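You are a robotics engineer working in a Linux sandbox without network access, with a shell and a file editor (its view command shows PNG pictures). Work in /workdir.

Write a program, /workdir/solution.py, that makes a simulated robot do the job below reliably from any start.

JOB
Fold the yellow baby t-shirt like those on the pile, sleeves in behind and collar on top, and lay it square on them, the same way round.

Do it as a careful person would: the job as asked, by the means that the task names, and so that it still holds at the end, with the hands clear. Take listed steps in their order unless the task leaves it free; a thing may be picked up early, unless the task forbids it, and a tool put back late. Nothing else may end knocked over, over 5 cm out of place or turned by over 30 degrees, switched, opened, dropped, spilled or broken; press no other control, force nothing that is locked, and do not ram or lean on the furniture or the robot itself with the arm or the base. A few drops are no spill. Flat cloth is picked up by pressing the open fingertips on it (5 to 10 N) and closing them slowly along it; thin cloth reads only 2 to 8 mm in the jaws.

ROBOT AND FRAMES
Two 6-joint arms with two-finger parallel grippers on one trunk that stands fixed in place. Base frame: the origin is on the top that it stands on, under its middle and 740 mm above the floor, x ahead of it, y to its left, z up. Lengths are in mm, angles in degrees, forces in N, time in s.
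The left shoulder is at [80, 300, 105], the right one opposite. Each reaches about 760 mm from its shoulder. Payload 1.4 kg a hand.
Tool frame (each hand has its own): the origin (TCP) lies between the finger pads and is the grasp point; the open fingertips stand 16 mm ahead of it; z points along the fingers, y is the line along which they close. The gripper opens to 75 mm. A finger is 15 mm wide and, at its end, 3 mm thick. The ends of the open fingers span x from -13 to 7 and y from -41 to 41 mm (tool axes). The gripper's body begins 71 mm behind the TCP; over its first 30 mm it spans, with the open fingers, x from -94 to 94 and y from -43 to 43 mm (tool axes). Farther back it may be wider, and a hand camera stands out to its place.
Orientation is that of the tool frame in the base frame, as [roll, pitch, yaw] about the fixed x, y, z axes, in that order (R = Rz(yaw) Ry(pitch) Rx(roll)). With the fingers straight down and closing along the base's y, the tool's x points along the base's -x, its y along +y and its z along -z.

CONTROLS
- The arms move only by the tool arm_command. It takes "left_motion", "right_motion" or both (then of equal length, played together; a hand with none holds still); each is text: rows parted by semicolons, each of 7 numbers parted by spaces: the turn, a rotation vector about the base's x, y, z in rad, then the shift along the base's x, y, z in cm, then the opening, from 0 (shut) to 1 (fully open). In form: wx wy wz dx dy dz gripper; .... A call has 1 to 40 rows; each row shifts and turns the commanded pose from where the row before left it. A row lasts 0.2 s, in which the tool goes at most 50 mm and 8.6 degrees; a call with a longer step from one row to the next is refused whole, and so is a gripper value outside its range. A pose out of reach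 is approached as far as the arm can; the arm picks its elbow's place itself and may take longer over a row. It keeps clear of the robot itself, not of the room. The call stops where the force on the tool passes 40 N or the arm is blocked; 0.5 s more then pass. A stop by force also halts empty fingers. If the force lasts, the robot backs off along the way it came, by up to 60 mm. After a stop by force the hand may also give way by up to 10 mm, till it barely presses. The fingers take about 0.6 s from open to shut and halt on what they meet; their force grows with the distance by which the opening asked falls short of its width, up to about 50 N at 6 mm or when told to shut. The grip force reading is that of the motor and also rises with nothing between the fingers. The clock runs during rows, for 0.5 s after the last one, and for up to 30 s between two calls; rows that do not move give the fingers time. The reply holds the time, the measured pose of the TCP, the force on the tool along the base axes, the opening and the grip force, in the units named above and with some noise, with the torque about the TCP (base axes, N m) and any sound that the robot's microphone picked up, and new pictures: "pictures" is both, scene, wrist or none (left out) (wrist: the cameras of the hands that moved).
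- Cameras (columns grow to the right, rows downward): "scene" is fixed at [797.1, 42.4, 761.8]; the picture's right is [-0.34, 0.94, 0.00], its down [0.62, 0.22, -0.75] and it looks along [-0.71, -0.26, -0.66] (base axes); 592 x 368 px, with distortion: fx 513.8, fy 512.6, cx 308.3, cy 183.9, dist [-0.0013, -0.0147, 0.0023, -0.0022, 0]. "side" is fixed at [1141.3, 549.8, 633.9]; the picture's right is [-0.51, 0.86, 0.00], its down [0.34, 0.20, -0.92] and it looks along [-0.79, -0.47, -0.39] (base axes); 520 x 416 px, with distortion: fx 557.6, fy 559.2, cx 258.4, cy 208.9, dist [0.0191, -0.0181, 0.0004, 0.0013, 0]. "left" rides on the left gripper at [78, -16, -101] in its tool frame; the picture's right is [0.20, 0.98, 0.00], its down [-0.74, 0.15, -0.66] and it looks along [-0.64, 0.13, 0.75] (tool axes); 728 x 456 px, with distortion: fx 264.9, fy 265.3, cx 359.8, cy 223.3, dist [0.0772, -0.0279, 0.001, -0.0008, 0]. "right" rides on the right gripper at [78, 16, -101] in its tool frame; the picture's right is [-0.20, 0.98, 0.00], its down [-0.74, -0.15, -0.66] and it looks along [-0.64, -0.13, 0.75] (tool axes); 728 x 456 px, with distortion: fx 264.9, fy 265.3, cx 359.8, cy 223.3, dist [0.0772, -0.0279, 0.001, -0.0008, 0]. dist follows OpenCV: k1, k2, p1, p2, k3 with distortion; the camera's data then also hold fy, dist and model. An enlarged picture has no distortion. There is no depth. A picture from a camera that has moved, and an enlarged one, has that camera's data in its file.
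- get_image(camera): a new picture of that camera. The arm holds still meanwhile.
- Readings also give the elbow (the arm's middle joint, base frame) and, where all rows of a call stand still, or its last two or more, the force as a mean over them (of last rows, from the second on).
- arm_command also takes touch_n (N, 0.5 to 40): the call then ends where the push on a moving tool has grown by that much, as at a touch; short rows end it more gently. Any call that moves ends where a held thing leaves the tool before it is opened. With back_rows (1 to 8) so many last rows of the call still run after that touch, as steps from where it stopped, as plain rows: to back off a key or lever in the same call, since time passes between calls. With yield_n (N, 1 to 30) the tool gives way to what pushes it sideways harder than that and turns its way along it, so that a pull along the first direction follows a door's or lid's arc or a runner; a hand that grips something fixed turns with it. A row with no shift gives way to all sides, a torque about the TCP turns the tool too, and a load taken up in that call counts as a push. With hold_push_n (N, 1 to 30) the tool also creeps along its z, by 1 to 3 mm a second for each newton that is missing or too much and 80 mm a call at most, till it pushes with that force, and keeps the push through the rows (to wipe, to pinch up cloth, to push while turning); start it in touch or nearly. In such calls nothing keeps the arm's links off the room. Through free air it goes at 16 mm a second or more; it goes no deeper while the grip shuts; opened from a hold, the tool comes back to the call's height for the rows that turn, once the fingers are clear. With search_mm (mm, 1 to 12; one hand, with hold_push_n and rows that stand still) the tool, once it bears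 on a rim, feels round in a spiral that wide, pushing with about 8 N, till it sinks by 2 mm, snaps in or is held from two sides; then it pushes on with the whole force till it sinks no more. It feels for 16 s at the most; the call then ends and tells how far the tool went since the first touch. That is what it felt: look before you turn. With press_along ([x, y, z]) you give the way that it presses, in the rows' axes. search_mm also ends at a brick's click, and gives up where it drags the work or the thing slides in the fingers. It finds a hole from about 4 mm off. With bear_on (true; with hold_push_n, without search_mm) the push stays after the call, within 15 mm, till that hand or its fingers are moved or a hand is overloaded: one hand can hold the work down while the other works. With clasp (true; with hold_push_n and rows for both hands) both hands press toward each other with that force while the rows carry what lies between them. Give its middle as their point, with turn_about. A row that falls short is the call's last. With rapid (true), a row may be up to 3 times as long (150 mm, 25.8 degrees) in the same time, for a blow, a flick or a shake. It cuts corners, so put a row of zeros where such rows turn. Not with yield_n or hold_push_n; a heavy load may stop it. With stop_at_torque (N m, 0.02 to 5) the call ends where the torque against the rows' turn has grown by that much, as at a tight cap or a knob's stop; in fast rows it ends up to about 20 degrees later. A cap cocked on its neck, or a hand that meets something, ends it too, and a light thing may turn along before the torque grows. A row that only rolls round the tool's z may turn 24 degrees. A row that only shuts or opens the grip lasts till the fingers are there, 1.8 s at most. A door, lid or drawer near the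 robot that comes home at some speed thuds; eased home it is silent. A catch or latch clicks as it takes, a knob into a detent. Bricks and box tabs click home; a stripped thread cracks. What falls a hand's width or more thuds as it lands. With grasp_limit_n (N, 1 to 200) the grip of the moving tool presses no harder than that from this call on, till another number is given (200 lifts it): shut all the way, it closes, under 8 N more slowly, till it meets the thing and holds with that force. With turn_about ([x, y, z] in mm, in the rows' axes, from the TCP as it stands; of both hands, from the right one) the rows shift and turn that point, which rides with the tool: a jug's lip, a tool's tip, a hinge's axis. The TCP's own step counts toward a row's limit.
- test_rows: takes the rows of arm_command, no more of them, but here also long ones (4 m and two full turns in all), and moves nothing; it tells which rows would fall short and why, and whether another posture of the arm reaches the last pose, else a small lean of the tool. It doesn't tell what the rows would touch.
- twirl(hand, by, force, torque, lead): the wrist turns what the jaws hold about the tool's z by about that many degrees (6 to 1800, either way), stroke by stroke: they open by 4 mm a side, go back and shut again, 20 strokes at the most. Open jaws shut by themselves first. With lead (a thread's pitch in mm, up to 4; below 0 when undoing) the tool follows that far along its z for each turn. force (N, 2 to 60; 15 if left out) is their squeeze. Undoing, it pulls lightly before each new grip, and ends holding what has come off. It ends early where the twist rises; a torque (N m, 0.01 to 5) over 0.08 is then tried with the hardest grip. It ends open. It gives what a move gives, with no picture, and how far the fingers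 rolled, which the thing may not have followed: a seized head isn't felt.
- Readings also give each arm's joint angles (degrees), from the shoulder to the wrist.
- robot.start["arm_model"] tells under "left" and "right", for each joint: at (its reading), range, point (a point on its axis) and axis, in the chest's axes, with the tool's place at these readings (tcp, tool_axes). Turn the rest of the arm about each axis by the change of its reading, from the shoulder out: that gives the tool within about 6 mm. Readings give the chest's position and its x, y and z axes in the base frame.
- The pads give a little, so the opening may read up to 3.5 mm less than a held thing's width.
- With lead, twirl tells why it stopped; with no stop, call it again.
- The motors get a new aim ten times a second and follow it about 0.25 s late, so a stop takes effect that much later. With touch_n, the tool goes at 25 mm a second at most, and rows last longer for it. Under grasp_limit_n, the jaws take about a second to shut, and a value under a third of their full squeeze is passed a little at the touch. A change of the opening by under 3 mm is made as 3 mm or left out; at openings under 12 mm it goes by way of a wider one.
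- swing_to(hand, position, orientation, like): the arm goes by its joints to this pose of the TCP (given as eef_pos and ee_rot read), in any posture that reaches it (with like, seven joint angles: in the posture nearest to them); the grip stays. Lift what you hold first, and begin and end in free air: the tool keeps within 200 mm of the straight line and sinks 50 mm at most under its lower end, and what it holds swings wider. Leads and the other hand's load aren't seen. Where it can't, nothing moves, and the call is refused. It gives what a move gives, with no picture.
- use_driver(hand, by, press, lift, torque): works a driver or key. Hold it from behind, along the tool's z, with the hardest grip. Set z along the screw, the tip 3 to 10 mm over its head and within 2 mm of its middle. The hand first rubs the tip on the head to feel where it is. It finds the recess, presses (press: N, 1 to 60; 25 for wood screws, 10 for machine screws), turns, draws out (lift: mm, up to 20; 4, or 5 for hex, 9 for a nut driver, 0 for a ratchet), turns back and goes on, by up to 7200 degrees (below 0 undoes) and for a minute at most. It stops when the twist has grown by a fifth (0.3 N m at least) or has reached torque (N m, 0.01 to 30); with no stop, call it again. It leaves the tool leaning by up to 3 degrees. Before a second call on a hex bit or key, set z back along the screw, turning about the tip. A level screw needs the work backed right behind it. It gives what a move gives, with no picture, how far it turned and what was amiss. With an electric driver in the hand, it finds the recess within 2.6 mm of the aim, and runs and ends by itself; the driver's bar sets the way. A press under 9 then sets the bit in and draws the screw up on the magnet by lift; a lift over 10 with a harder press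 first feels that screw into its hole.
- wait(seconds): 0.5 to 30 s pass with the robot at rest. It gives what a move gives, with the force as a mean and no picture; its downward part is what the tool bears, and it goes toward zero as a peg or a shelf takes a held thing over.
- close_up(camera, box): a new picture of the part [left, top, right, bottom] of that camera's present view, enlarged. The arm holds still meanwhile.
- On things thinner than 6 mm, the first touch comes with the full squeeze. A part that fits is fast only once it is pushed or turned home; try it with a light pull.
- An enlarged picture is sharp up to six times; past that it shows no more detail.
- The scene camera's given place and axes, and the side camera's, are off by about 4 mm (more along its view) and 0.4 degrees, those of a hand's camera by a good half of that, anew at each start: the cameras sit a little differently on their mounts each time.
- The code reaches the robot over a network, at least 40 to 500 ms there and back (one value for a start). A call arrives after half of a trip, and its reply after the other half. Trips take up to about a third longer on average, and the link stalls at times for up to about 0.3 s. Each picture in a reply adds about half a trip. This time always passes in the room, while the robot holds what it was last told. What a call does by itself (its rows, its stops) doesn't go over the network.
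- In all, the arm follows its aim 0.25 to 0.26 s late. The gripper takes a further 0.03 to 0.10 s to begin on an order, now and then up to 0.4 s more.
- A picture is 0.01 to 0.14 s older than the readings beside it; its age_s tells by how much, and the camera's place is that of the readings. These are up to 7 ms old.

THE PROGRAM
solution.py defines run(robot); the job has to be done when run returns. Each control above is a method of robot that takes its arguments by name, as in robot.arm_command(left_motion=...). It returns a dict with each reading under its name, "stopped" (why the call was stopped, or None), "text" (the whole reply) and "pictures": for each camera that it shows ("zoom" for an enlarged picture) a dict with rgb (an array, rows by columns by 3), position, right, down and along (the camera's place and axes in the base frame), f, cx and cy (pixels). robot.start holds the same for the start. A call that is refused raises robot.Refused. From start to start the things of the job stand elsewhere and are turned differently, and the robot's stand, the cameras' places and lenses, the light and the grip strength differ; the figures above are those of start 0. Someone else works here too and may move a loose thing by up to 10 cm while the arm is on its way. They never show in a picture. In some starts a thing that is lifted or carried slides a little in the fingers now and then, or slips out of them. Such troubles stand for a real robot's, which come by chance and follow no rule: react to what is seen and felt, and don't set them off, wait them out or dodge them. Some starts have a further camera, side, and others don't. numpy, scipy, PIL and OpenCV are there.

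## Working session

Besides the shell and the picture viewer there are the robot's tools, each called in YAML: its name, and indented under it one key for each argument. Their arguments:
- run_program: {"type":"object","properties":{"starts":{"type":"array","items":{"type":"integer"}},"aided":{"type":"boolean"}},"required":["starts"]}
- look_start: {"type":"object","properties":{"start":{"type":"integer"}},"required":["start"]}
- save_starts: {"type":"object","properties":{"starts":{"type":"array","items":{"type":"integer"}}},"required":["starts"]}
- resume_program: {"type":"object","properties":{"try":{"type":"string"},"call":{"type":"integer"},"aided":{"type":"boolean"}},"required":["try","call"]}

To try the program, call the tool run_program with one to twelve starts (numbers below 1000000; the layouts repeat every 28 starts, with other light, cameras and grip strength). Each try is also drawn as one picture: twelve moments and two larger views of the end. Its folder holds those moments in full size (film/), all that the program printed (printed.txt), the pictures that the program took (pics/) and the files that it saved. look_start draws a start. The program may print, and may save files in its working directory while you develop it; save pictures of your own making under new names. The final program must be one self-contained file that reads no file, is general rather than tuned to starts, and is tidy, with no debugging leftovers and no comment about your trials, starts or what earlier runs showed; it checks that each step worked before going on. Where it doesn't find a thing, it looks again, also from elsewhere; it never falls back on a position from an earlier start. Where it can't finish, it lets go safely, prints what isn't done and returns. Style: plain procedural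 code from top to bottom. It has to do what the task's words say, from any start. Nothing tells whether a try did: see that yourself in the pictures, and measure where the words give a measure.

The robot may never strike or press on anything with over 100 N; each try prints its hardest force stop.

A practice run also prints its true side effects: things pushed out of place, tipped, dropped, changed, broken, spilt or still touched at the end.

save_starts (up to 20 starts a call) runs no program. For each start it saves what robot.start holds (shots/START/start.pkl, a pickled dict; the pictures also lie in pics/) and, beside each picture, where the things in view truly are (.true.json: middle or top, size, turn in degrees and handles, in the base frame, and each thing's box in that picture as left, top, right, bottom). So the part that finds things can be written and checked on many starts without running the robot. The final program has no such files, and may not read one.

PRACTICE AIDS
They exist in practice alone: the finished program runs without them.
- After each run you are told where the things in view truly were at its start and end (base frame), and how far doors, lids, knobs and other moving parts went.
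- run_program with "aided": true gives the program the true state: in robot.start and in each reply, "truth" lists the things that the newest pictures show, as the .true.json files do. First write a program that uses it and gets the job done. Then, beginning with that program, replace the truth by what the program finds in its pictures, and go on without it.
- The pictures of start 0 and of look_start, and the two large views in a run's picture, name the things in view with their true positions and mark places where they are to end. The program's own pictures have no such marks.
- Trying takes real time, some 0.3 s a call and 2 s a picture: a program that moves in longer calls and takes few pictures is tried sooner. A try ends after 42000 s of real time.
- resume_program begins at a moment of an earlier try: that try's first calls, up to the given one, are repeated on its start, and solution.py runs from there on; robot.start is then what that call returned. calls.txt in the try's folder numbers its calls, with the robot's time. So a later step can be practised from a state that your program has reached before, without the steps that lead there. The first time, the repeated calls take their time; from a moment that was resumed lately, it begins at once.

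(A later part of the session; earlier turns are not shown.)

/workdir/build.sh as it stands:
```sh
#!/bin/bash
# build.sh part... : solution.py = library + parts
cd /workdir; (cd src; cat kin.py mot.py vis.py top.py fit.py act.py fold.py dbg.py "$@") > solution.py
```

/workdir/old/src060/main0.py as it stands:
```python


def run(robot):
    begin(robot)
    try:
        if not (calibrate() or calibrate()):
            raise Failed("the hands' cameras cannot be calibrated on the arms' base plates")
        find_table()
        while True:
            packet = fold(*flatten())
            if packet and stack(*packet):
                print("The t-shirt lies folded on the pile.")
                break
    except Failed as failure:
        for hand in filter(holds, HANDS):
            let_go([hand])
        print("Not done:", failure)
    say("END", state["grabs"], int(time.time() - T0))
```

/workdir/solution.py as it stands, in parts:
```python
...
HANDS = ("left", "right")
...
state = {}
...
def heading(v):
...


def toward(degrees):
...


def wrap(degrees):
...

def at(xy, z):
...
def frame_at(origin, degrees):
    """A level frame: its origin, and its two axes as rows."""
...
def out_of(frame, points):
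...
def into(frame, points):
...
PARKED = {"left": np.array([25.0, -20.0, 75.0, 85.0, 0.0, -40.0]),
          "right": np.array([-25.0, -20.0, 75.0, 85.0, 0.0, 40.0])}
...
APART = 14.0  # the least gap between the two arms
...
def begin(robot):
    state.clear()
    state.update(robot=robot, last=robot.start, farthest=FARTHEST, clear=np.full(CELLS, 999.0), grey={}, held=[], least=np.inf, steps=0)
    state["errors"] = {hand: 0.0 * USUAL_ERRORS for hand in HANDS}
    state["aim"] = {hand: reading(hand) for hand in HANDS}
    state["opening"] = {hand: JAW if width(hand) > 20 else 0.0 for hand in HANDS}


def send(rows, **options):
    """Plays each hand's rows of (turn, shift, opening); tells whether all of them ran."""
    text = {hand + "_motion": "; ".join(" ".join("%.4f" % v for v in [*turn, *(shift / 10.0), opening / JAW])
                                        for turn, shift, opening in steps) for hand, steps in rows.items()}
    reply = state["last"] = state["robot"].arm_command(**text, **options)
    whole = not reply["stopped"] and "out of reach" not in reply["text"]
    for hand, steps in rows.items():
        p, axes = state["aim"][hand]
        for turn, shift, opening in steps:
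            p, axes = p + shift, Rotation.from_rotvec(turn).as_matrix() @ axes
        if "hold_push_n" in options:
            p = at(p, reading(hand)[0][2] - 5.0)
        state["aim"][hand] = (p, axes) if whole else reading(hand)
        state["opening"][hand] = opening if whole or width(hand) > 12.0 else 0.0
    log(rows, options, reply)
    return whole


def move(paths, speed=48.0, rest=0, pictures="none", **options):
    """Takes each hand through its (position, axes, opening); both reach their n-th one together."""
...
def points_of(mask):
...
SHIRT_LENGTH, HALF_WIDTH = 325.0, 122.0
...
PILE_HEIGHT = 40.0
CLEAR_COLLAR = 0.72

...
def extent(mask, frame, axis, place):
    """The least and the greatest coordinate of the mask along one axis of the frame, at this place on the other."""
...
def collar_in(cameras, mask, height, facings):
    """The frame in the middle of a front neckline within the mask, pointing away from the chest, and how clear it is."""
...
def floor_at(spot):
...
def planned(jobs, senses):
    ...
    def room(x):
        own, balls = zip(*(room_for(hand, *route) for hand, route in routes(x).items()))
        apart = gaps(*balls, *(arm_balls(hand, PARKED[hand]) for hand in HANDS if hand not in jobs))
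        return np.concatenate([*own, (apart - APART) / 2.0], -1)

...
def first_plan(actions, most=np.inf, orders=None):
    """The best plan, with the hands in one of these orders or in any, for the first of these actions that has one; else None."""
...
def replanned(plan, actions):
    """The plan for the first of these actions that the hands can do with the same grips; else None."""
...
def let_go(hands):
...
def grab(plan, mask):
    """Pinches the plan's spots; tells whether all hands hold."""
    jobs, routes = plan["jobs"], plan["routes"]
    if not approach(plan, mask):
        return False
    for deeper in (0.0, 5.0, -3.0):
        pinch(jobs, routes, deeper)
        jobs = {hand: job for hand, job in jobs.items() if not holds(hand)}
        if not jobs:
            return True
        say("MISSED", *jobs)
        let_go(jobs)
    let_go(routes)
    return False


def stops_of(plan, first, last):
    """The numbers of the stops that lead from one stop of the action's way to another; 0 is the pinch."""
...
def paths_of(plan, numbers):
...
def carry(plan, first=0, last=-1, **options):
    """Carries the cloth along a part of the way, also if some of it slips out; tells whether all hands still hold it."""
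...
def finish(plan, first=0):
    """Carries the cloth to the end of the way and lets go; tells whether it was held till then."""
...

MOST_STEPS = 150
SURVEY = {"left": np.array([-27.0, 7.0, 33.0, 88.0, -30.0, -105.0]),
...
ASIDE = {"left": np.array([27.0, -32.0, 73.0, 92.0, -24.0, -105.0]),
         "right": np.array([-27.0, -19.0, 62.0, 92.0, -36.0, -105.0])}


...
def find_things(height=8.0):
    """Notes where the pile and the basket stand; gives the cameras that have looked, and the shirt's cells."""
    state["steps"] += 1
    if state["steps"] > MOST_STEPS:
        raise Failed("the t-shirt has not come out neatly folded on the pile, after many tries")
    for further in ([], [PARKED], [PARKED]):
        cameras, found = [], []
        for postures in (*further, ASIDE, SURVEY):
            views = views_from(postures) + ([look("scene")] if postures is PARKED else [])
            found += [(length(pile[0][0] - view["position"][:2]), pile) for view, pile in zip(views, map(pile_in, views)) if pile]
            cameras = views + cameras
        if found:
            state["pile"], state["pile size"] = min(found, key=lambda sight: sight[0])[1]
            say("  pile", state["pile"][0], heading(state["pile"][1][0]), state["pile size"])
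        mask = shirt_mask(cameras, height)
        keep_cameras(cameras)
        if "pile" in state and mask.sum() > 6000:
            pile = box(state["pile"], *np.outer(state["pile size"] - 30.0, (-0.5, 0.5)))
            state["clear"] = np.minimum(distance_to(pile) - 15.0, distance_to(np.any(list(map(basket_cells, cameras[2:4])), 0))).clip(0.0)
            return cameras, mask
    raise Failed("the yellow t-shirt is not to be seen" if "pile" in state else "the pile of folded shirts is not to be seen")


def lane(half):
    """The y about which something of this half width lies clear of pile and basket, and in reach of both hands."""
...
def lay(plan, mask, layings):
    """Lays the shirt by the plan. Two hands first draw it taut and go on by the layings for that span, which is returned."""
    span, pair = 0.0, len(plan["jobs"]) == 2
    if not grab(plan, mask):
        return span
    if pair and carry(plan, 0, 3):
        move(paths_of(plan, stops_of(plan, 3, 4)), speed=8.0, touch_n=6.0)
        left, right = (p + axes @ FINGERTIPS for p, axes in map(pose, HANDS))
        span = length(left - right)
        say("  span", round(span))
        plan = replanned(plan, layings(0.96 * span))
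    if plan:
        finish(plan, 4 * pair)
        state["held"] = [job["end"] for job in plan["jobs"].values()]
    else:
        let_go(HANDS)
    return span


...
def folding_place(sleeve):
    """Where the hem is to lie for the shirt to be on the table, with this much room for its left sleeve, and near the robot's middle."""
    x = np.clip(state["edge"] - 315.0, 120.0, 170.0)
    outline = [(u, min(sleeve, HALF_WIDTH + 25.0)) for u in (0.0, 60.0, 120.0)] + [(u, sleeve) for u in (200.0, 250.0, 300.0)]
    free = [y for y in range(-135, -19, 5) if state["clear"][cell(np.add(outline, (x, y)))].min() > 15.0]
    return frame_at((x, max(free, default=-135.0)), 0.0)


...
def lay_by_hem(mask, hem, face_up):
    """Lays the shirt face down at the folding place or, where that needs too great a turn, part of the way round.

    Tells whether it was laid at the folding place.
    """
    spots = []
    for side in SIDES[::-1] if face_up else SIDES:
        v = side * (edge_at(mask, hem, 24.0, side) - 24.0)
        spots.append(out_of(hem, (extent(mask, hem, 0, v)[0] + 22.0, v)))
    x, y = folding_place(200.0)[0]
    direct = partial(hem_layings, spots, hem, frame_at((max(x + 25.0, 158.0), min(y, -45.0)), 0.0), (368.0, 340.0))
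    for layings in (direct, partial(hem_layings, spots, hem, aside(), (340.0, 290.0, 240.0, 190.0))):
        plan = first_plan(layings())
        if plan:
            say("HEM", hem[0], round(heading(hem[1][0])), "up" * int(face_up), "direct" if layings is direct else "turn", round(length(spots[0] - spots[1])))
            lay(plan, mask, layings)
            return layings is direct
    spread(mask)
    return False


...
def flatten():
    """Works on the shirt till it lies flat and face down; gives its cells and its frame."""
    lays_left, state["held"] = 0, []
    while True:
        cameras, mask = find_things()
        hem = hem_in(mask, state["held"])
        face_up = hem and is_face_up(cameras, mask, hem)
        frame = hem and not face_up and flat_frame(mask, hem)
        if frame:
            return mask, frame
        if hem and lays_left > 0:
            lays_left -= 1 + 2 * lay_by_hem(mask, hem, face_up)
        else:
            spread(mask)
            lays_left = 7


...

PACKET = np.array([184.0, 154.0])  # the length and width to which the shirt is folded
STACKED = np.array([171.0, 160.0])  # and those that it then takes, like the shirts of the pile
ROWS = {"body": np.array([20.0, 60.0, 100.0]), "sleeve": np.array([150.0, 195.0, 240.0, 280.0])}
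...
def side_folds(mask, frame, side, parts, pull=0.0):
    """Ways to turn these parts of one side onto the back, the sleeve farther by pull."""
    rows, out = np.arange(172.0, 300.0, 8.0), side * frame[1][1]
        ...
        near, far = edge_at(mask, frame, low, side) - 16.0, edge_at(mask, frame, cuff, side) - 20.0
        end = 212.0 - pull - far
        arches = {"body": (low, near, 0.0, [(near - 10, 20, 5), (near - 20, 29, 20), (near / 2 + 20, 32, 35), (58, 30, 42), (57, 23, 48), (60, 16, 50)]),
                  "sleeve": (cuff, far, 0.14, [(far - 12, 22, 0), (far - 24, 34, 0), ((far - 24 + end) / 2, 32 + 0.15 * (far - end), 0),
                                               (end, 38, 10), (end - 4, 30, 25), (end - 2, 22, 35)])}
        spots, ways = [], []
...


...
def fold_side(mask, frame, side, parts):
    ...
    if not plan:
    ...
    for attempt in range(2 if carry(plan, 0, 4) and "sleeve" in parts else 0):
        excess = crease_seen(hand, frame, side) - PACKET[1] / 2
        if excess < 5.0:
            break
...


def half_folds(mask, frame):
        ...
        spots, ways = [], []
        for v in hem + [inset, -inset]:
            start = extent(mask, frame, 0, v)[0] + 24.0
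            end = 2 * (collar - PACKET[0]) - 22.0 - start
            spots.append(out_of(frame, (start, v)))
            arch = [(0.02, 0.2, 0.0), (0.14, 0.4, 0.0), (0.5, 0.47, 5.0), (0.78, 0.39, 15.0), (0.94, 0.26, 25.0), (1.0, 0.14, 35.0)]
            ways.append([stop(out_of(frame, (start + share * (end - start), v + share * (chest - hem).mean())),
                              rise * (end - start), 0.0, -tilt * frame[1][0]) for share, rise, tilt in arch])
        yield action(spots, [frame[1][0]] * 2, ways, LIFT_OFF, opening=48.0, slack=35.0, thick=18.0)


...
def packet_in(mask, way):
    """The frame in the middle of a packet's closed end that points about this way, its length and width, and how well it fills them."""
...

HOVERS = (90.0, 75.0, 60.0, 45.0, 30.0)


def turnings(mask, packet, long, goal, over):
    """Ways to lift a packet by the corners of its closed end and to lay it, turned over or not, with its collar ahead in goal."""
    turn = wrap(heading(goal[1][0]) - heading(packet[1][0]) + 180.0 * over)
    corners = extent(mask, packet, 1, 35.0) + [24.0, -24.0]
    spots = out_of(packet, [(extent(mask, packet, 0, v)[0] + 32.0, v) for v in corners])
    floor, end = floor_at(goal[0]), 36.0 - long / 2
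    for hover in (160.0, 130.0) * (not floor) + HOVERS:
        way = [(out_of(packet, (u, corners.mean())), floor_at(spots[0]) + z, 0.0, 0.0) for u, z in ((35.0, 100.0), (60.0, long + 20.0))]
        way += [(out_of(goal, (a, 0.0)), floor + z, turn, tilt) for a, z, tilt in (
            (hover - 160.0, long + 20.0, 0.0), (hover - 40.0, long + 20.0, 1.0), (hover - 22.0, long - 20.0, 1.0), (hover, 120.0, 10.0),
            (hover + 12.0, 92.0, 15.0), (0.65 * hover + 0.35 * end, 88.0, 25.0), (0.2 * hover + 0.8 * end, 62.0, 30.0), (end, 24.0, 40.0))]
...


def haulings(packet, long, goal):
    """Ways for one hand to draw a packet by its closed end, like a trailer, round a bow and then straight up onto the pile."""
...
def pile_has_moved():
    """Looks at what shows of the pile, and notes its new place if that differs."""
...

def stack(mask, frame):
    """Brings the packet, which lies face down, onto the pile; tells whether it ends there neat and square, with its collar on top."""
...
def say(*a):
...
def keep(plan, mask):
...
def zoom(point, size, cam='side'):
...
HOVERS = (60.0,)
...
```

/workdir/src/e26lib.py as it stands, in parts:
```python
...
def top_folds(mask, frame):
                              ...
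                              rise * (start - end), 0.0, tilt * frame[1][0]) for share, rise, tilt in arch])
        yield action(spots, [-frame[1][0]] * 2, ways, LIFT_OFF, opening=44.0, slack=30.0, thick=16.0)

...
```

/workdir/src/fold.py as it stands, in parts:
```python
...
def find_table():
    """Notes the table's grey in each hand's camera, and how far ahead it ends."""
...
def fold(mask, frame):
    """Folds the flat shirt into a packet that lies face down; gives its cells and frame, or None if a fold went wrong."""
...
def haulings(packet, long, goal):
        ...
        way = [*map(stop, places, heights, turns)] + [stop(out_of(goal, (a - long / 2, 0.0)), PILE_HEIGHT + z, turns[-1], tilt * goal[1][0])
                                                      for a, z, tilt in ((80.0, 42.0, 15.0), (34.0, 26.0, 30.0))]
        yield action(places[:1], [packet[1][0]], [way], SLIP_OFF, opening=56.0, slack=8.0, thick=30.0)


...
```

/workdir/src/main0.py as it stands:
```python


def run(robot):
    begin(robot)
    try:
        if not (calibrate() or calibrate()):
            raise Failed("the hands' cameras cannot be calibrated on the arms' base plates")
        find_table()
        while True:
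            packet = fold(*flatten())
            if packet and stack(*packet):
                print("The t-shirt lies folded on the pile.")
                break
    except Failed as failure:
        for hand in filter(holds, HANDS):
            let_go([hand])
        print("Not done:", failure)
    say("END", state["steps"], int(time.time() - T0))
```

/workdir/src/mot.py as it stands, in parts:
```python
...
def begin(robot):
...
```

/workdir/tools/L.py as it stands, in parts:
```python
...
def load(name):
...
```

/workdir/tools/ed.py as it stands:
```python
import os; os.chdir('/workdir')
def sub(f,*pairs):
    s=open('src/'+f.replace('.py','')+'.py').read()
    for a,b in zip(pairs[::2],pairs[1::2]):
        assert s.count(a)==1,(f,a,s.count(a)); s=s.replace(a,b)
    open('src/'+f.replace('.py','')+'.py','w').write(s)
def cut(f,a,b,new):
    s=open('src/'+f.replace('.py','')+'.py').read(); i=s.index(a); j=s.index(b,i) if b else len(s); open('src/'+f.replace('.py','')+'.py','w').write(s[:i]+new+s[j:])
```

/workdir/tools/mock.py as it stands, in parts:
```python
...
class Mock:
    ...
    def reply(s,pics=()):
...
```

```bash
cd /workdir && cp -r src old/src065 && python3 - <<'E'
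exec(open('/workdir/tools/ed.py').read())
sub('fold','''         "right": np.array([-27.0, -19.0, 62.0, 92.0, -36.0, -105.0])}
''','''         "right": np.array([-40.0, -18.0, 72.0, 90.0, -27.0, -105.0])}
OUTWARD = {"left": np.array([50.0, -23.0, 74.0, 92.0, -24.0, -63.0]),
           "right": np.array([-69.0, -23.0, 74.0, 92.0, 24.0, 63.0])}
''','([], [PARKED], [PARKED])','([], [PARKED], [OUTWARD])',
'''        plan = replanned(plan, layings(0.96 * span))
    if plan:
        finish(plan, 4 * pair)
        state["held"] = [job["end"] for job in plan["jobs"].values()]
    else:
        let_go(HANDS)
''','''        plan = replanned(plan, layings(0.96 * span)) or plan
    finish(plan, 4 * pair)
    state["held"] = [job["end"] for job in plan["jobs"].values()]
''',
'range(-135, -19, 5)','range(-170, -19, 5)','default=-135.0','default=-170.0','min(y, -45.0))','np.clip(y, -145.0, -45.0))',
'''    lays_left, state["held"] = 0, []
    while True:
''','''    lays_left, state["held"] = 0, []
    for step in itertools.count():
''','        if frame:\n','        if frame and step:\n',
'PACKET = np.array([184.0, 154.0])','PACKET = np.array([173.0, 150.0])',
'STACKED = np.array([171.0, 160.0])','STACKED = np.array([180.0, 162.0])',
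'        end = 212.0 - pull - far\n','        inner, end = 54.0 - 3.0 * side, 202.0 - pull - far\n',
'''(low, near, 0.0, [(near - 10, 20, 5), (near - 20, 29, 20), (near / 2 + 20, 32, 35), (58, 30, 42), (57, 23, 48), (60, 16, 50)]),''',
'''(low, near, 0.1, [(near - 10, 20, 5), (near - 20, 30, 20), ((near - 20 + inner) / 2, 33, 35),
                                          (inner - 2, 30, 42), (inner - 3, 23, 48), (inner, 16, 50)]),''',
'(cuff, far, 0.14, [','(cuff, far, 0.09, [',
'''side) - PACKET[1] / 2
        if excess < 5.0:''','''side) - PACKET[1] / 2 + 3.0
        if excess < 4.0:''',
'''        for v in hem + [inset, -inset]:
            start = extent(mask, frame, 0, v)[0] + 24.0
''','''        for v, drift in zip(hem + [inset, -inset], (chest - hem).mean() + np.array([-5.0, 5.0])):
            start = extent(mask, frame, 0, v)[0] + 21.0
''','v + share * (chest - hem).mean())','v + min(2 * share, 1.0) * drift)','LIFT_OFF, opening=48.0','LIFT_OFF, opening=44.0',
'HOVERS = (90.0, 75.0, 60.0, 45.0, 30.0)\n\n\n','',
'36.0 - long / 2','46.0 - long / 2',
'for hover in (160.0, 130.0) * (not floor) + HOVERS:','for hover in np.arange(120.0 if floor else 165.0, 20.0, -15.0):',
'(hover - 22.0, long - 20.0, 1.0), (hover, 120.0, 10.0)','(hover - 22.0, long - 22.0, 1.0), (hover, 118.0, 10.0)')
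cut('fold','def stack(mask, frame):','','''def untidiness(cameras, mask, packet, size, fill):
    """The worst fault of the shirt on the pile, as a share of what may be allowed."""
    pile = out_of(state["pile"], (5.0, 0.0)), state["pile"][1]
    collar, clear = collar_in(cameras, mask, PILE_HEIGHT + 25.0, heading(pile[1][0]) + np.array([-15.0, 0.0, 15.0]))
    beyond = np.percentile(into(pile, points_of(mask)), [0.2, 99.8], axis=0) * [[-1.0], [1.0]] - STACKED / 2
    faults = [beyond.max() / 14.0, -beyond.min() / 24.0, np.abs(beyond.sum(0)).max() / 24.0, (1.0 - fill) / 0.2,
              abs(wrap(heading(packet[1][0]) - heading(pile[1][0]))) / 12.0, CLEAR_COLLAR / max(clear, 0.1),
              abs(into(packet, out_of(collar, (-35.0, 0.0)))[1]) / 24.0]
    say("RESULT", beyond.T.ravel(), "faults", np.array(faults) * 100)
    keep(None, mask)
    zoom(at(points_of(mask).mean(0), 50), 200)
    return max(faults)


def stack(mask, frame):
    """Brings the packet, which lies face down, onto the pile; tells whether it ends there neat and square, with its collar on top."""
    packet, size, fill = packet_in(mask, heading(frame[1][0]))
    long, face_down = max(size[0], SHIRT_LENGTH - 4.0 - into(frame, packet[0])[0]), True
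    for attempt in range(4):
        say("PACKET", packet[0], heading(packet[1][0]), size, long, fill)
        if fill < 0.78 or (np.abs(size - (PACKET + STACKED) / 2) > (35.0, 28.0)).any():
            return False
        plan = direct = first_plan(turnings(mask, packet, long, state["pile"], face_down))
        if not plan and face_down:
            plan = first_plan(turnings(mask, packet, long, frame_at((310.0, lane(110.0)), 165.0), True))
        elif not plan:
            plan = first_plan(haulings(packet, size[0], state["pile"]))
        if not plan:
            say("NO STACK PLAN")
            return False
        way, place = heading(packet[1][0]), packet[0]
        if grab(plan, mask):
            if carry(plan, 0, 3, rest=2) and direct and pile_has_moved():
                plan = replanned(plan, turnings(mask, packet, long, state["pile"], face_down)) or plan
                move(paths_of(plan, stops_of(plan, 2, 3)[-1:]), rest=3)
            carry(plan, 3, 6, speed=140.0)
            finish(plan, 6)
            job = next(iter(plan["jobs"].values()))
            way, place, face_down = way + job["stops"][-1, 3] + 180.0 * face_down, job["end"], False
        floor = floor_at(place + 50.0 * toward(way))
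        cameras, mask = find_things(floor + 18.0)
        packet, size, fill = packet_in(mask, way)
        if not face_down:
            long = max(size[0] - 10.0, long - 10.0)
            if untidiness(cameras, mask, packet, size, fill) < min(0.85 + state["steps"] / 300.0, 1.0):
                return True
    return False
''')
sub('fold','''            if carry(plan, 0, 3, rest=2) and direct and pile_has_moved():
                plan = replanned(plan, turnings(mask, packet, long, state["pile"], face_down)) or plan
                move(paths_of(plan, stops_of(plan, 2, 3)[-1:]), rest=3)
            carry(plan, 3, 6, speed=140.0)
''','''            if carry(plan, 0, 3, rest=2) and direct and pile_has_moved():
                plan = replanned(plan, turnings(mask, packet, long, state["pile"], face_down)) or plan
                move(paths_of(plan, stops_of(plan, 2, 3)[-1:]), rest=3)
            carry(plan, 3, 6, speed=140.0 if len(plan["jobs"]) == 2 else 48.0)
''','''with its collar ahead in goal."""''','''with its collar ahead in goal.

    From the third stop to the sixth the hands swing the collar ahead, so that it lands face up.
    """''')
sub('fit','CLEAR_COLLAR = 0.72','CLEAR_COLLAR = 0.7')
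sub('mot','    whole = not reply["stopped"]','    state["apart"] += 1.5 * ("the other arm" in reply["text"])\n    whole = not reply["stopped"]','least=np.inf, steps=0)','least=np.inf, steps=0,\n                 apart=APART)')
sub('act','(apart - APART) / 2.0','(apart - state["apart"]) / 2.0','''        if not jobs:
            return True''','''        if not jobs:
            state["apart"] = APART
            return True''')
E
grep -n "other arm" runs/061_start28/log.txt | head -1 | cut -c1-100; python3 - <<'E'
import pickle
s=pickle.load(open('/workdir/shots/0/start.pkl','rb')); print(s['text'][:1500])
E
./build.sh main0.py; sed -i 's/^MOST_STEPS = 150/MOST_STEPS = 9/' solution.py; PLACE=150,-110 SCENE=2 timeout 500 python3 tools/mock.py 1; grep -v '^  t[0-9]\|WHY' /tmp/mock/log.txt | cut -c1-150 | head -60
```

```text
183:  t345.4 real1793 n2 l [224  36  29] lag[0 0 0] F[0 0 2] w44.2/0 | r [401  83  31] lag[0 0 0] F[
time_s: 0.0
left_eef_pos: [399.6, 296.5, 124.3]
left_ee_rot: [-179.5, 0.5, -179.4]
left_wrist_force: [-0.1, 0.0, -0.3]
left_torque: [-0.01, 0.01, -0.02]
left_width: 74.9
left_grip_force: 0.1
left_joint angles: [0.3, 24.7, 0.0, 74.5, 80.3, 89.5, 0.8]
left_elbow: [190.0, 299.2, 345.0]
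right_eef_pos: [399.6, -295.9, 130.8]
right_ee_rot: [179.4, 0.5, 179.5]
right_wrist_force: [-1.1, 0.7, 0.4]
right_torque: [-0.02, -0.06, 0.0]
right_width: 74.9
right_grip_force: 0.1
right_joint angles: [0.3, 24.8, 0.0, 72.9, 81.8, 89.4, 0.7]
right_elbow: [191.0, -299.1, 345.0]
chest position: [-0.1, 0.0, 105.0]
chest axes: [[1.0, 0.0, 0.0], [0.0, 1.0, 0.0], [0.0, 0.0, 1.0]]
WARN call 24 ('right', 'self') (3, 7, array([ 202., -263.,  132.]))
WARN call 68 ('right', 'joint') (2, array([ 62.,  34.,  41., 105., -20.,  24.]), -6, array([271.,   9., 156.]))
Not done: the t-shirt has not come out neatly folded on the pile, after many tries
mock 1 t 197 held 106 calls 68
EDGE [575.0, np.float64(413.0)]
  pile [277. 181.] -173.11 [167. 154.]
SPREAD [(array([ 126., -183.]), 7)] 0 False 430.0
KEPT top01_spread t 11.1 area 48891 cost 22 [[[412, 15, 2], [168, 15, 2], [480, -185, 2], [100, -185, 2]], [477, -104, 2], 10]
  gone [-9 -3] 277 442
  held True
  pile [277. 181.] -173.0 [167. 154.]
  flat? [ 152. -110.] 0 widths [242. 242. 243. 242.] short [0. 0. 0. 0. 0.] sleeves [187. 189.]
SLIDE [ 120. -130.] [  25.  101.   25. -101.]
KEPT top02_slide t 35.9 area 83706 cost 10 [[[150, 12, 2], [150, -232, 2], [400, 80, 2], [400, -300, 2]], [477, -104, 2], 10]
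  gone [-3  0] 98 98
  pile [277. 182.] -173.03 [167. 154.]
  edges [ 152. -110.] -0.3 [74. 74. 74. 75. 74. 75. 76.] [121. 121. 121. 121. 161. 184. 135.]
SLIDE [ 120. -130.] [  25.   54.   25. -101.]
KEPT top03_slide t 51.0 area 65413 cost 14 [[[150, -35, 2], [150, -232, 2], [400, -35, 2], [400, -300, 2]], [477, -104, 2], 10]
  gone [-3  0] 59 59
  pile [277. 182.] -173.02 [167. 154.]
  edges [151. -61.] -0.1 [23. 23. 24. 24. 24. 23. 24.] [121. 121. 121. 121. 121. 121. 122.]
SIDE 1.0 [('right', 'body'), ('left', 'sleeve')]
KEPT top04_fold_side t 71.5 area 45873 cost 17 [[[150, -37, 2], [150, -183, 2], [400, -37, 2], [400, -183, 2]], [477, -104, 2], 10]
  gone [0 0] 20 20
  held [] []
  held True
  pile [277. 181.] -173.15 [167. 154.]
  edges [ 295. -129.] 43.2 [ -7.  35.  39.  -7. -28. -28. -28.] [100. 138. 142.  92.  78.  78.  78.]
  pile [277. 181.] -173.09 [167. 154.]
SPREAD [(array([319., -35.]), 93)] 0 True 430.0
KEPT top05_spread t 103.2 area 22822 cost 14 [[[317, -33, 2], [317, -187, 2], [400, -33, 2], [400, -187, 2]], [477, -104, 2], 10]
  gone [-15  -3] 201 356
  held True
  pile [277. 181.] -172.98 [167. 155.]
SPREAD [(array([ 412., -186.]), 92)] 0 True 430.0
KEPT top06_spread t 128.4 area 22845 cost 17 [[[317, -33, 2], [317, -187, 2], [400, -33, 2], [400, -187, 2]], [477, -104, 2], 10]
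  gone [ -9 -15] 183 325
  held True
  pile [277. 182.] -173.05 [167. 155.]
SPREAD [(array([ 412., -186.]), 92)] 0 True 430.0
KEPT top07_spread t 152.8 area 22847 cost 17 [[[317, -33, 2], [317, -187, 2], [400, -33, 2], [400, -187, 2]], [477, -104, 2], 10]
  gone [ -9 -15] 182 328
  held True
  pile [277. 181.] -172.98 [167. 155.]
SPREAD [(array([ 412., -186.]), 92)] 0 True 430.0
KEPT top08_spread t 177.4 area 22865 cost 17 [[[317, -33, 2], [317, -187, 2], [400, -33, 2], [400, -187, 2]], [477, -104, 2], 10]
  gone [ -9 -15] 183 331
  held True
END 10 11
```

```bash
cd /workdir && sed -i 's/((80.0, 42.0, 15.0), (34.0, 26.0, 30.0))/((85.0, 42.0, 15.0), (41.0, 26.0, 30.0))/' src/fold.py && cat > src/mk.py <<'E'

def run(robot):
    begin(robot); find_table(); state['edge'] = 500.0
    if robot.scene == 6: stack(find_things()[1], frame_at((160, -45), 0))
    else: stack(*fold(find_things()[1], frame_at((160, -45), 0)))
E
./build.sh mk.py; for s in 11 19; do PLACE=160,-45 SCENE=6 timeout 500 python3 tools/mock.py $s; grep -v 'WHY\|KEPT' /tmp/mock/log.txt | cut -c1-150 | sed -n '5,34p'; done;  PLACE=160,-45 SCENE=3 timeout 500 python3 tools/mock.py 11; grep -v 'WHY\|KEPT\|^  t' /tmp/mock/log.txt | cut -c1-150 | head -22
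```

```text
mock 11 t 38 held 12 calls 13
  pile [245. 264.] -172.19 [167. 155.]
PACKET [327. -45.] 0.23 [154. 153.] 154.0 0.96
  t15.0 real2 n16 l [331   9 104] lag[0 0 0] F[0 0 0] w56.0/10 | r [ 331 -100  102] lag[0 0 0] F[0 0 0] w56.0/10  
  gone [-3  0] 264 264
  t16.1 real2 n2 r [ 331 -100   51] lag[0 0 0] F[0 0 0] w56.0/10 | l [331   9  53] lag[0 0 0] F[0 0 0] w56.0/10  
  t17.2 real2 n2 r [ 331 -100    7] lag[0 0 0] F[0 0 0] w56.0/10 | l [331   9   9] lag[0 0 0] F[0 0 0] w56.0/10  
  t19.9 real2 n10 r [355 -98   7] lag[ 0  0 -5] F[0 0 0] w4.0/10 | l [355   8   9] lag[ 0  0 -5] F[0 0 0] w4.0/10 PUSH 
  t23.8 real2 n16 r [352 222 224] lag[ 0  0 -5] F[0 0 0] w4.0/10 | l [336 333 221] lag[ 0  0 -5] F[0 0 0] w4.0/10  
  pile now [244. 260.] -172.07 [14016, 13668, 15161]
  t25.3 real2 n4 r [193 200 170] lag[ 0  0 -5] F[0 0 0] w4.0/10 | l [178 311 167] lag[ 0  0 -5] F[0 0 0] w4.0/10  
  t28.0 real2 n10 r [283 212  77] lag[ 0  0 -5] F[0 0 0] w4.0/10 | l [268 323  71] lag[ 0  0 -5] F[0 0 0] w4.0/10  
  t29.7 real2 n5 r [318 217 135] lag[ 0  0 -5] F[0 0 0] w36.0/10 | l [303 328 125] lag[ 0  0 -5] F[0 0 0] w36.0/10  
  held True
  t34.2 real2 n19 l [303 301 378] lag[ 0  0 -5] F[0 0 0] w0.0/10 | r [ 199 -569  338] lag[ 0  0 -5] F[0 0 0] w0.0/10  
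  t38.3 real3 n17 l [349  13 440] lag[ 0  0 -2] F[0 0 0] w0.0/10 | r [ 353 -161  394] lag[ 0  0 -2] F[0 0 0] w0.0/10  
  pile [245. 264.] -171.88 [167. 155.]
RESULT [  85. -122. -346.  311.] faults [2223. 1443.  151.   16.   65.  700.   22.]
PACKET [457. -48.] -179.73 [136. 117.] 144.0 0.97
mock 19 t 65 held 25 calls 23
  pile [ 140. -538.] 3.99 [167. 155.]
PACKET [328. -46.] 0.15 [154. 153.] 153.69 0.96
  t15.0 real1 n16 l [331  11 104] lag[0 0 0] F[0 0 0] w56.0/10 | r [ 331 -101  100] lag[0 0 0] F[0 0 0] w56.0/10  
  gone [-3  3] 249 249
  t16.1 real1 n2 r [ 331 -101   49] lag[0 0 0] F[0 0 0] w56.0/10 | l [331  11  53] lag[0 0 0] F[0 0 0] w56.0/10  
  t17.2 real1 n2 r [ 331 -101    5] lag[0 0 0] F[0 0 0] w56.0/10 | l [331  11   9] lag[0 0 0] F[0 0 0] w56.0/10  
  t19.9 real1 n10 r [355 -98   5] lag[ 0  0 -5] F[0 0 0] w4.0/10 | l [355   9   9] lag[ 0  0 -5] F[0 0 0] w4.0/10 PUSH 
  t22.6 real1 n10 r [ 291 -103  183] lag[ 0  0 -5] F[0 0 0] w4.0/10 | l [320   6 184] lag[ 0  0 -5] F[0 0 0] w4.0/10  
  t23.9 real1 n3 r [136 -62 128] lag[ 0  0 -5] F[0 0 0] w4.0/10 | l [165  47 128] lag[ 0  0 -5] F[0 0 0] w4.0/10  
  t26.0 real1 n7 r [ 325 -113   35] lag[ 0  0 -5] F[0 0 0] w4.0/10 | l [354  -3  35] lag[ 0  0 -5] F[0 0 0] w4.0/10  
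  t27.7 real1 n5 r [ 359 -122   96] lag[ 0  0 -5] F[0 0 0] w36.0/10 | l [388 -12  92] lag[ 0  0 -5] F[0 0 0] w36.0/10  
  held True
  t32.4 real1 n20 l [303 301 378] lag[ 0  0 -5] F[0 0 0] w0.0/10 | r [ 199 -569  338] lag[ 0  0 -5] F[0 0 0] w0.0/10  
  t36.5 real2 n17 l [349  13 440] lag[ 0  0 -2] F[0 0 0] w0.0/10 | r [ 353 -161  394] lag[ 0  0 -3] F[0 0 0] w0.0/10  
  pile [ 140. -538.] 3.82 [167. 155.]
RESULT [-301.  275. -480.  469.] faults [3347. 1998.  107.   17. 1471.  700.   46.]
PACKET [470. -45.] -179.7 [150. 147.] 143.69 0.97
  t40.2 real2 n15 l [323 394 283] lag[ 0  0 -1] F[0 0 0] w56.0/10 | r [466 -49 101] lag[ 0  0 -1] F[0 0 0] w56.0/10  
  gone [ 3 -9] 79 174
  t41.3 real2 n2 r [466 -49  51] lag[ 0  0 -1] F[0 0 0] w56.0/10  
  t42.4 real2 n2 r [466 -49   7] lag[ 0  0 -1] F[0 0 0] w56.0/10  
  t45.1 real3 n10 r [442 -46   7] lag[ 0  0 -5] F[0 0 0] w4.0/10 PUSH 
  t48.0 real3 n11 r [ 473 -155   43] lag[ 0  0 -5] F[0 0 0] w4.0/10  
  t49.9 real3 n6 r [ 484 -320   43] lag[ 0  0 -5] F[0 0 0] w4.0/10  
  t55.0 real3 n22 r [ 105 -540   73] lag[ 0  0 -5] F[0 0 0] w4.0/10  
  t56.7 real3 n5 r [  71 -542  137] lag[ 0  0 -5] F[0 0 0] w36.0/10  
  held True
  t60.4 real3 n15 l [303 301 374] lag[ 0  0 -1] F[0 0 0] w0.0/10 | r [ 199 -569  338] lag[ 0  0 -5] F[0 0 0] w0.0/10  
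  t64.5 real3 n17 l [349  13 438] lag[0 0 0] F[0 0 0] w0.0/10 | r [ 353 -161  394] lag[ 0  0 -2] F[0 0 0] w0.0/10  
  pile [ 140. -538.] 3.97 [167. 155.]
mock 11 t 104 held 34 calls 39
EDGE [575.0, 575.0]
  pile [245. 264.] -172.19 [167. 155.]
SIDE 1.0 [('right', 'body'), ('left', 'sleeve')]
  gone [0 0] 73 73
  held [65. 65. 65. 24.] [1, 1, 1, 0]
  held True
  pile [245. 264.] -172.1 [167. 155.]
  edges [160. -46.] 0.2 [74. 74. 74. 74. 74. 74. 74.] [121. 122. 121. 121. 162. 185. 136.]
SIDE -1.0 [('left', 'body'), ('right', 'sleeve')]
  gone [0 0] 164 164
  held [64. 64. 64. 17.] [1, 1, 1, 0]
  held True
  pile [245. 264.] -171.97 [167. 155.]
  edges [159. -47.] -0.1 [74. 75. 74. 74. 73. 74. 74.] [71. 71. 70. 70. 70. 71. 70.]
HALF 322.94
  gone [-3  6] 249 263
  held True
  pile [245. 264.] -171.99 [167. 155.]
PACKET [326. -45.] -0.29 [150. 148.] 154.04 0.96
  gone [0 0] 158 158
  pile now [241. 263.] -171.53 [12731, 26074, 14165]
  held True
```

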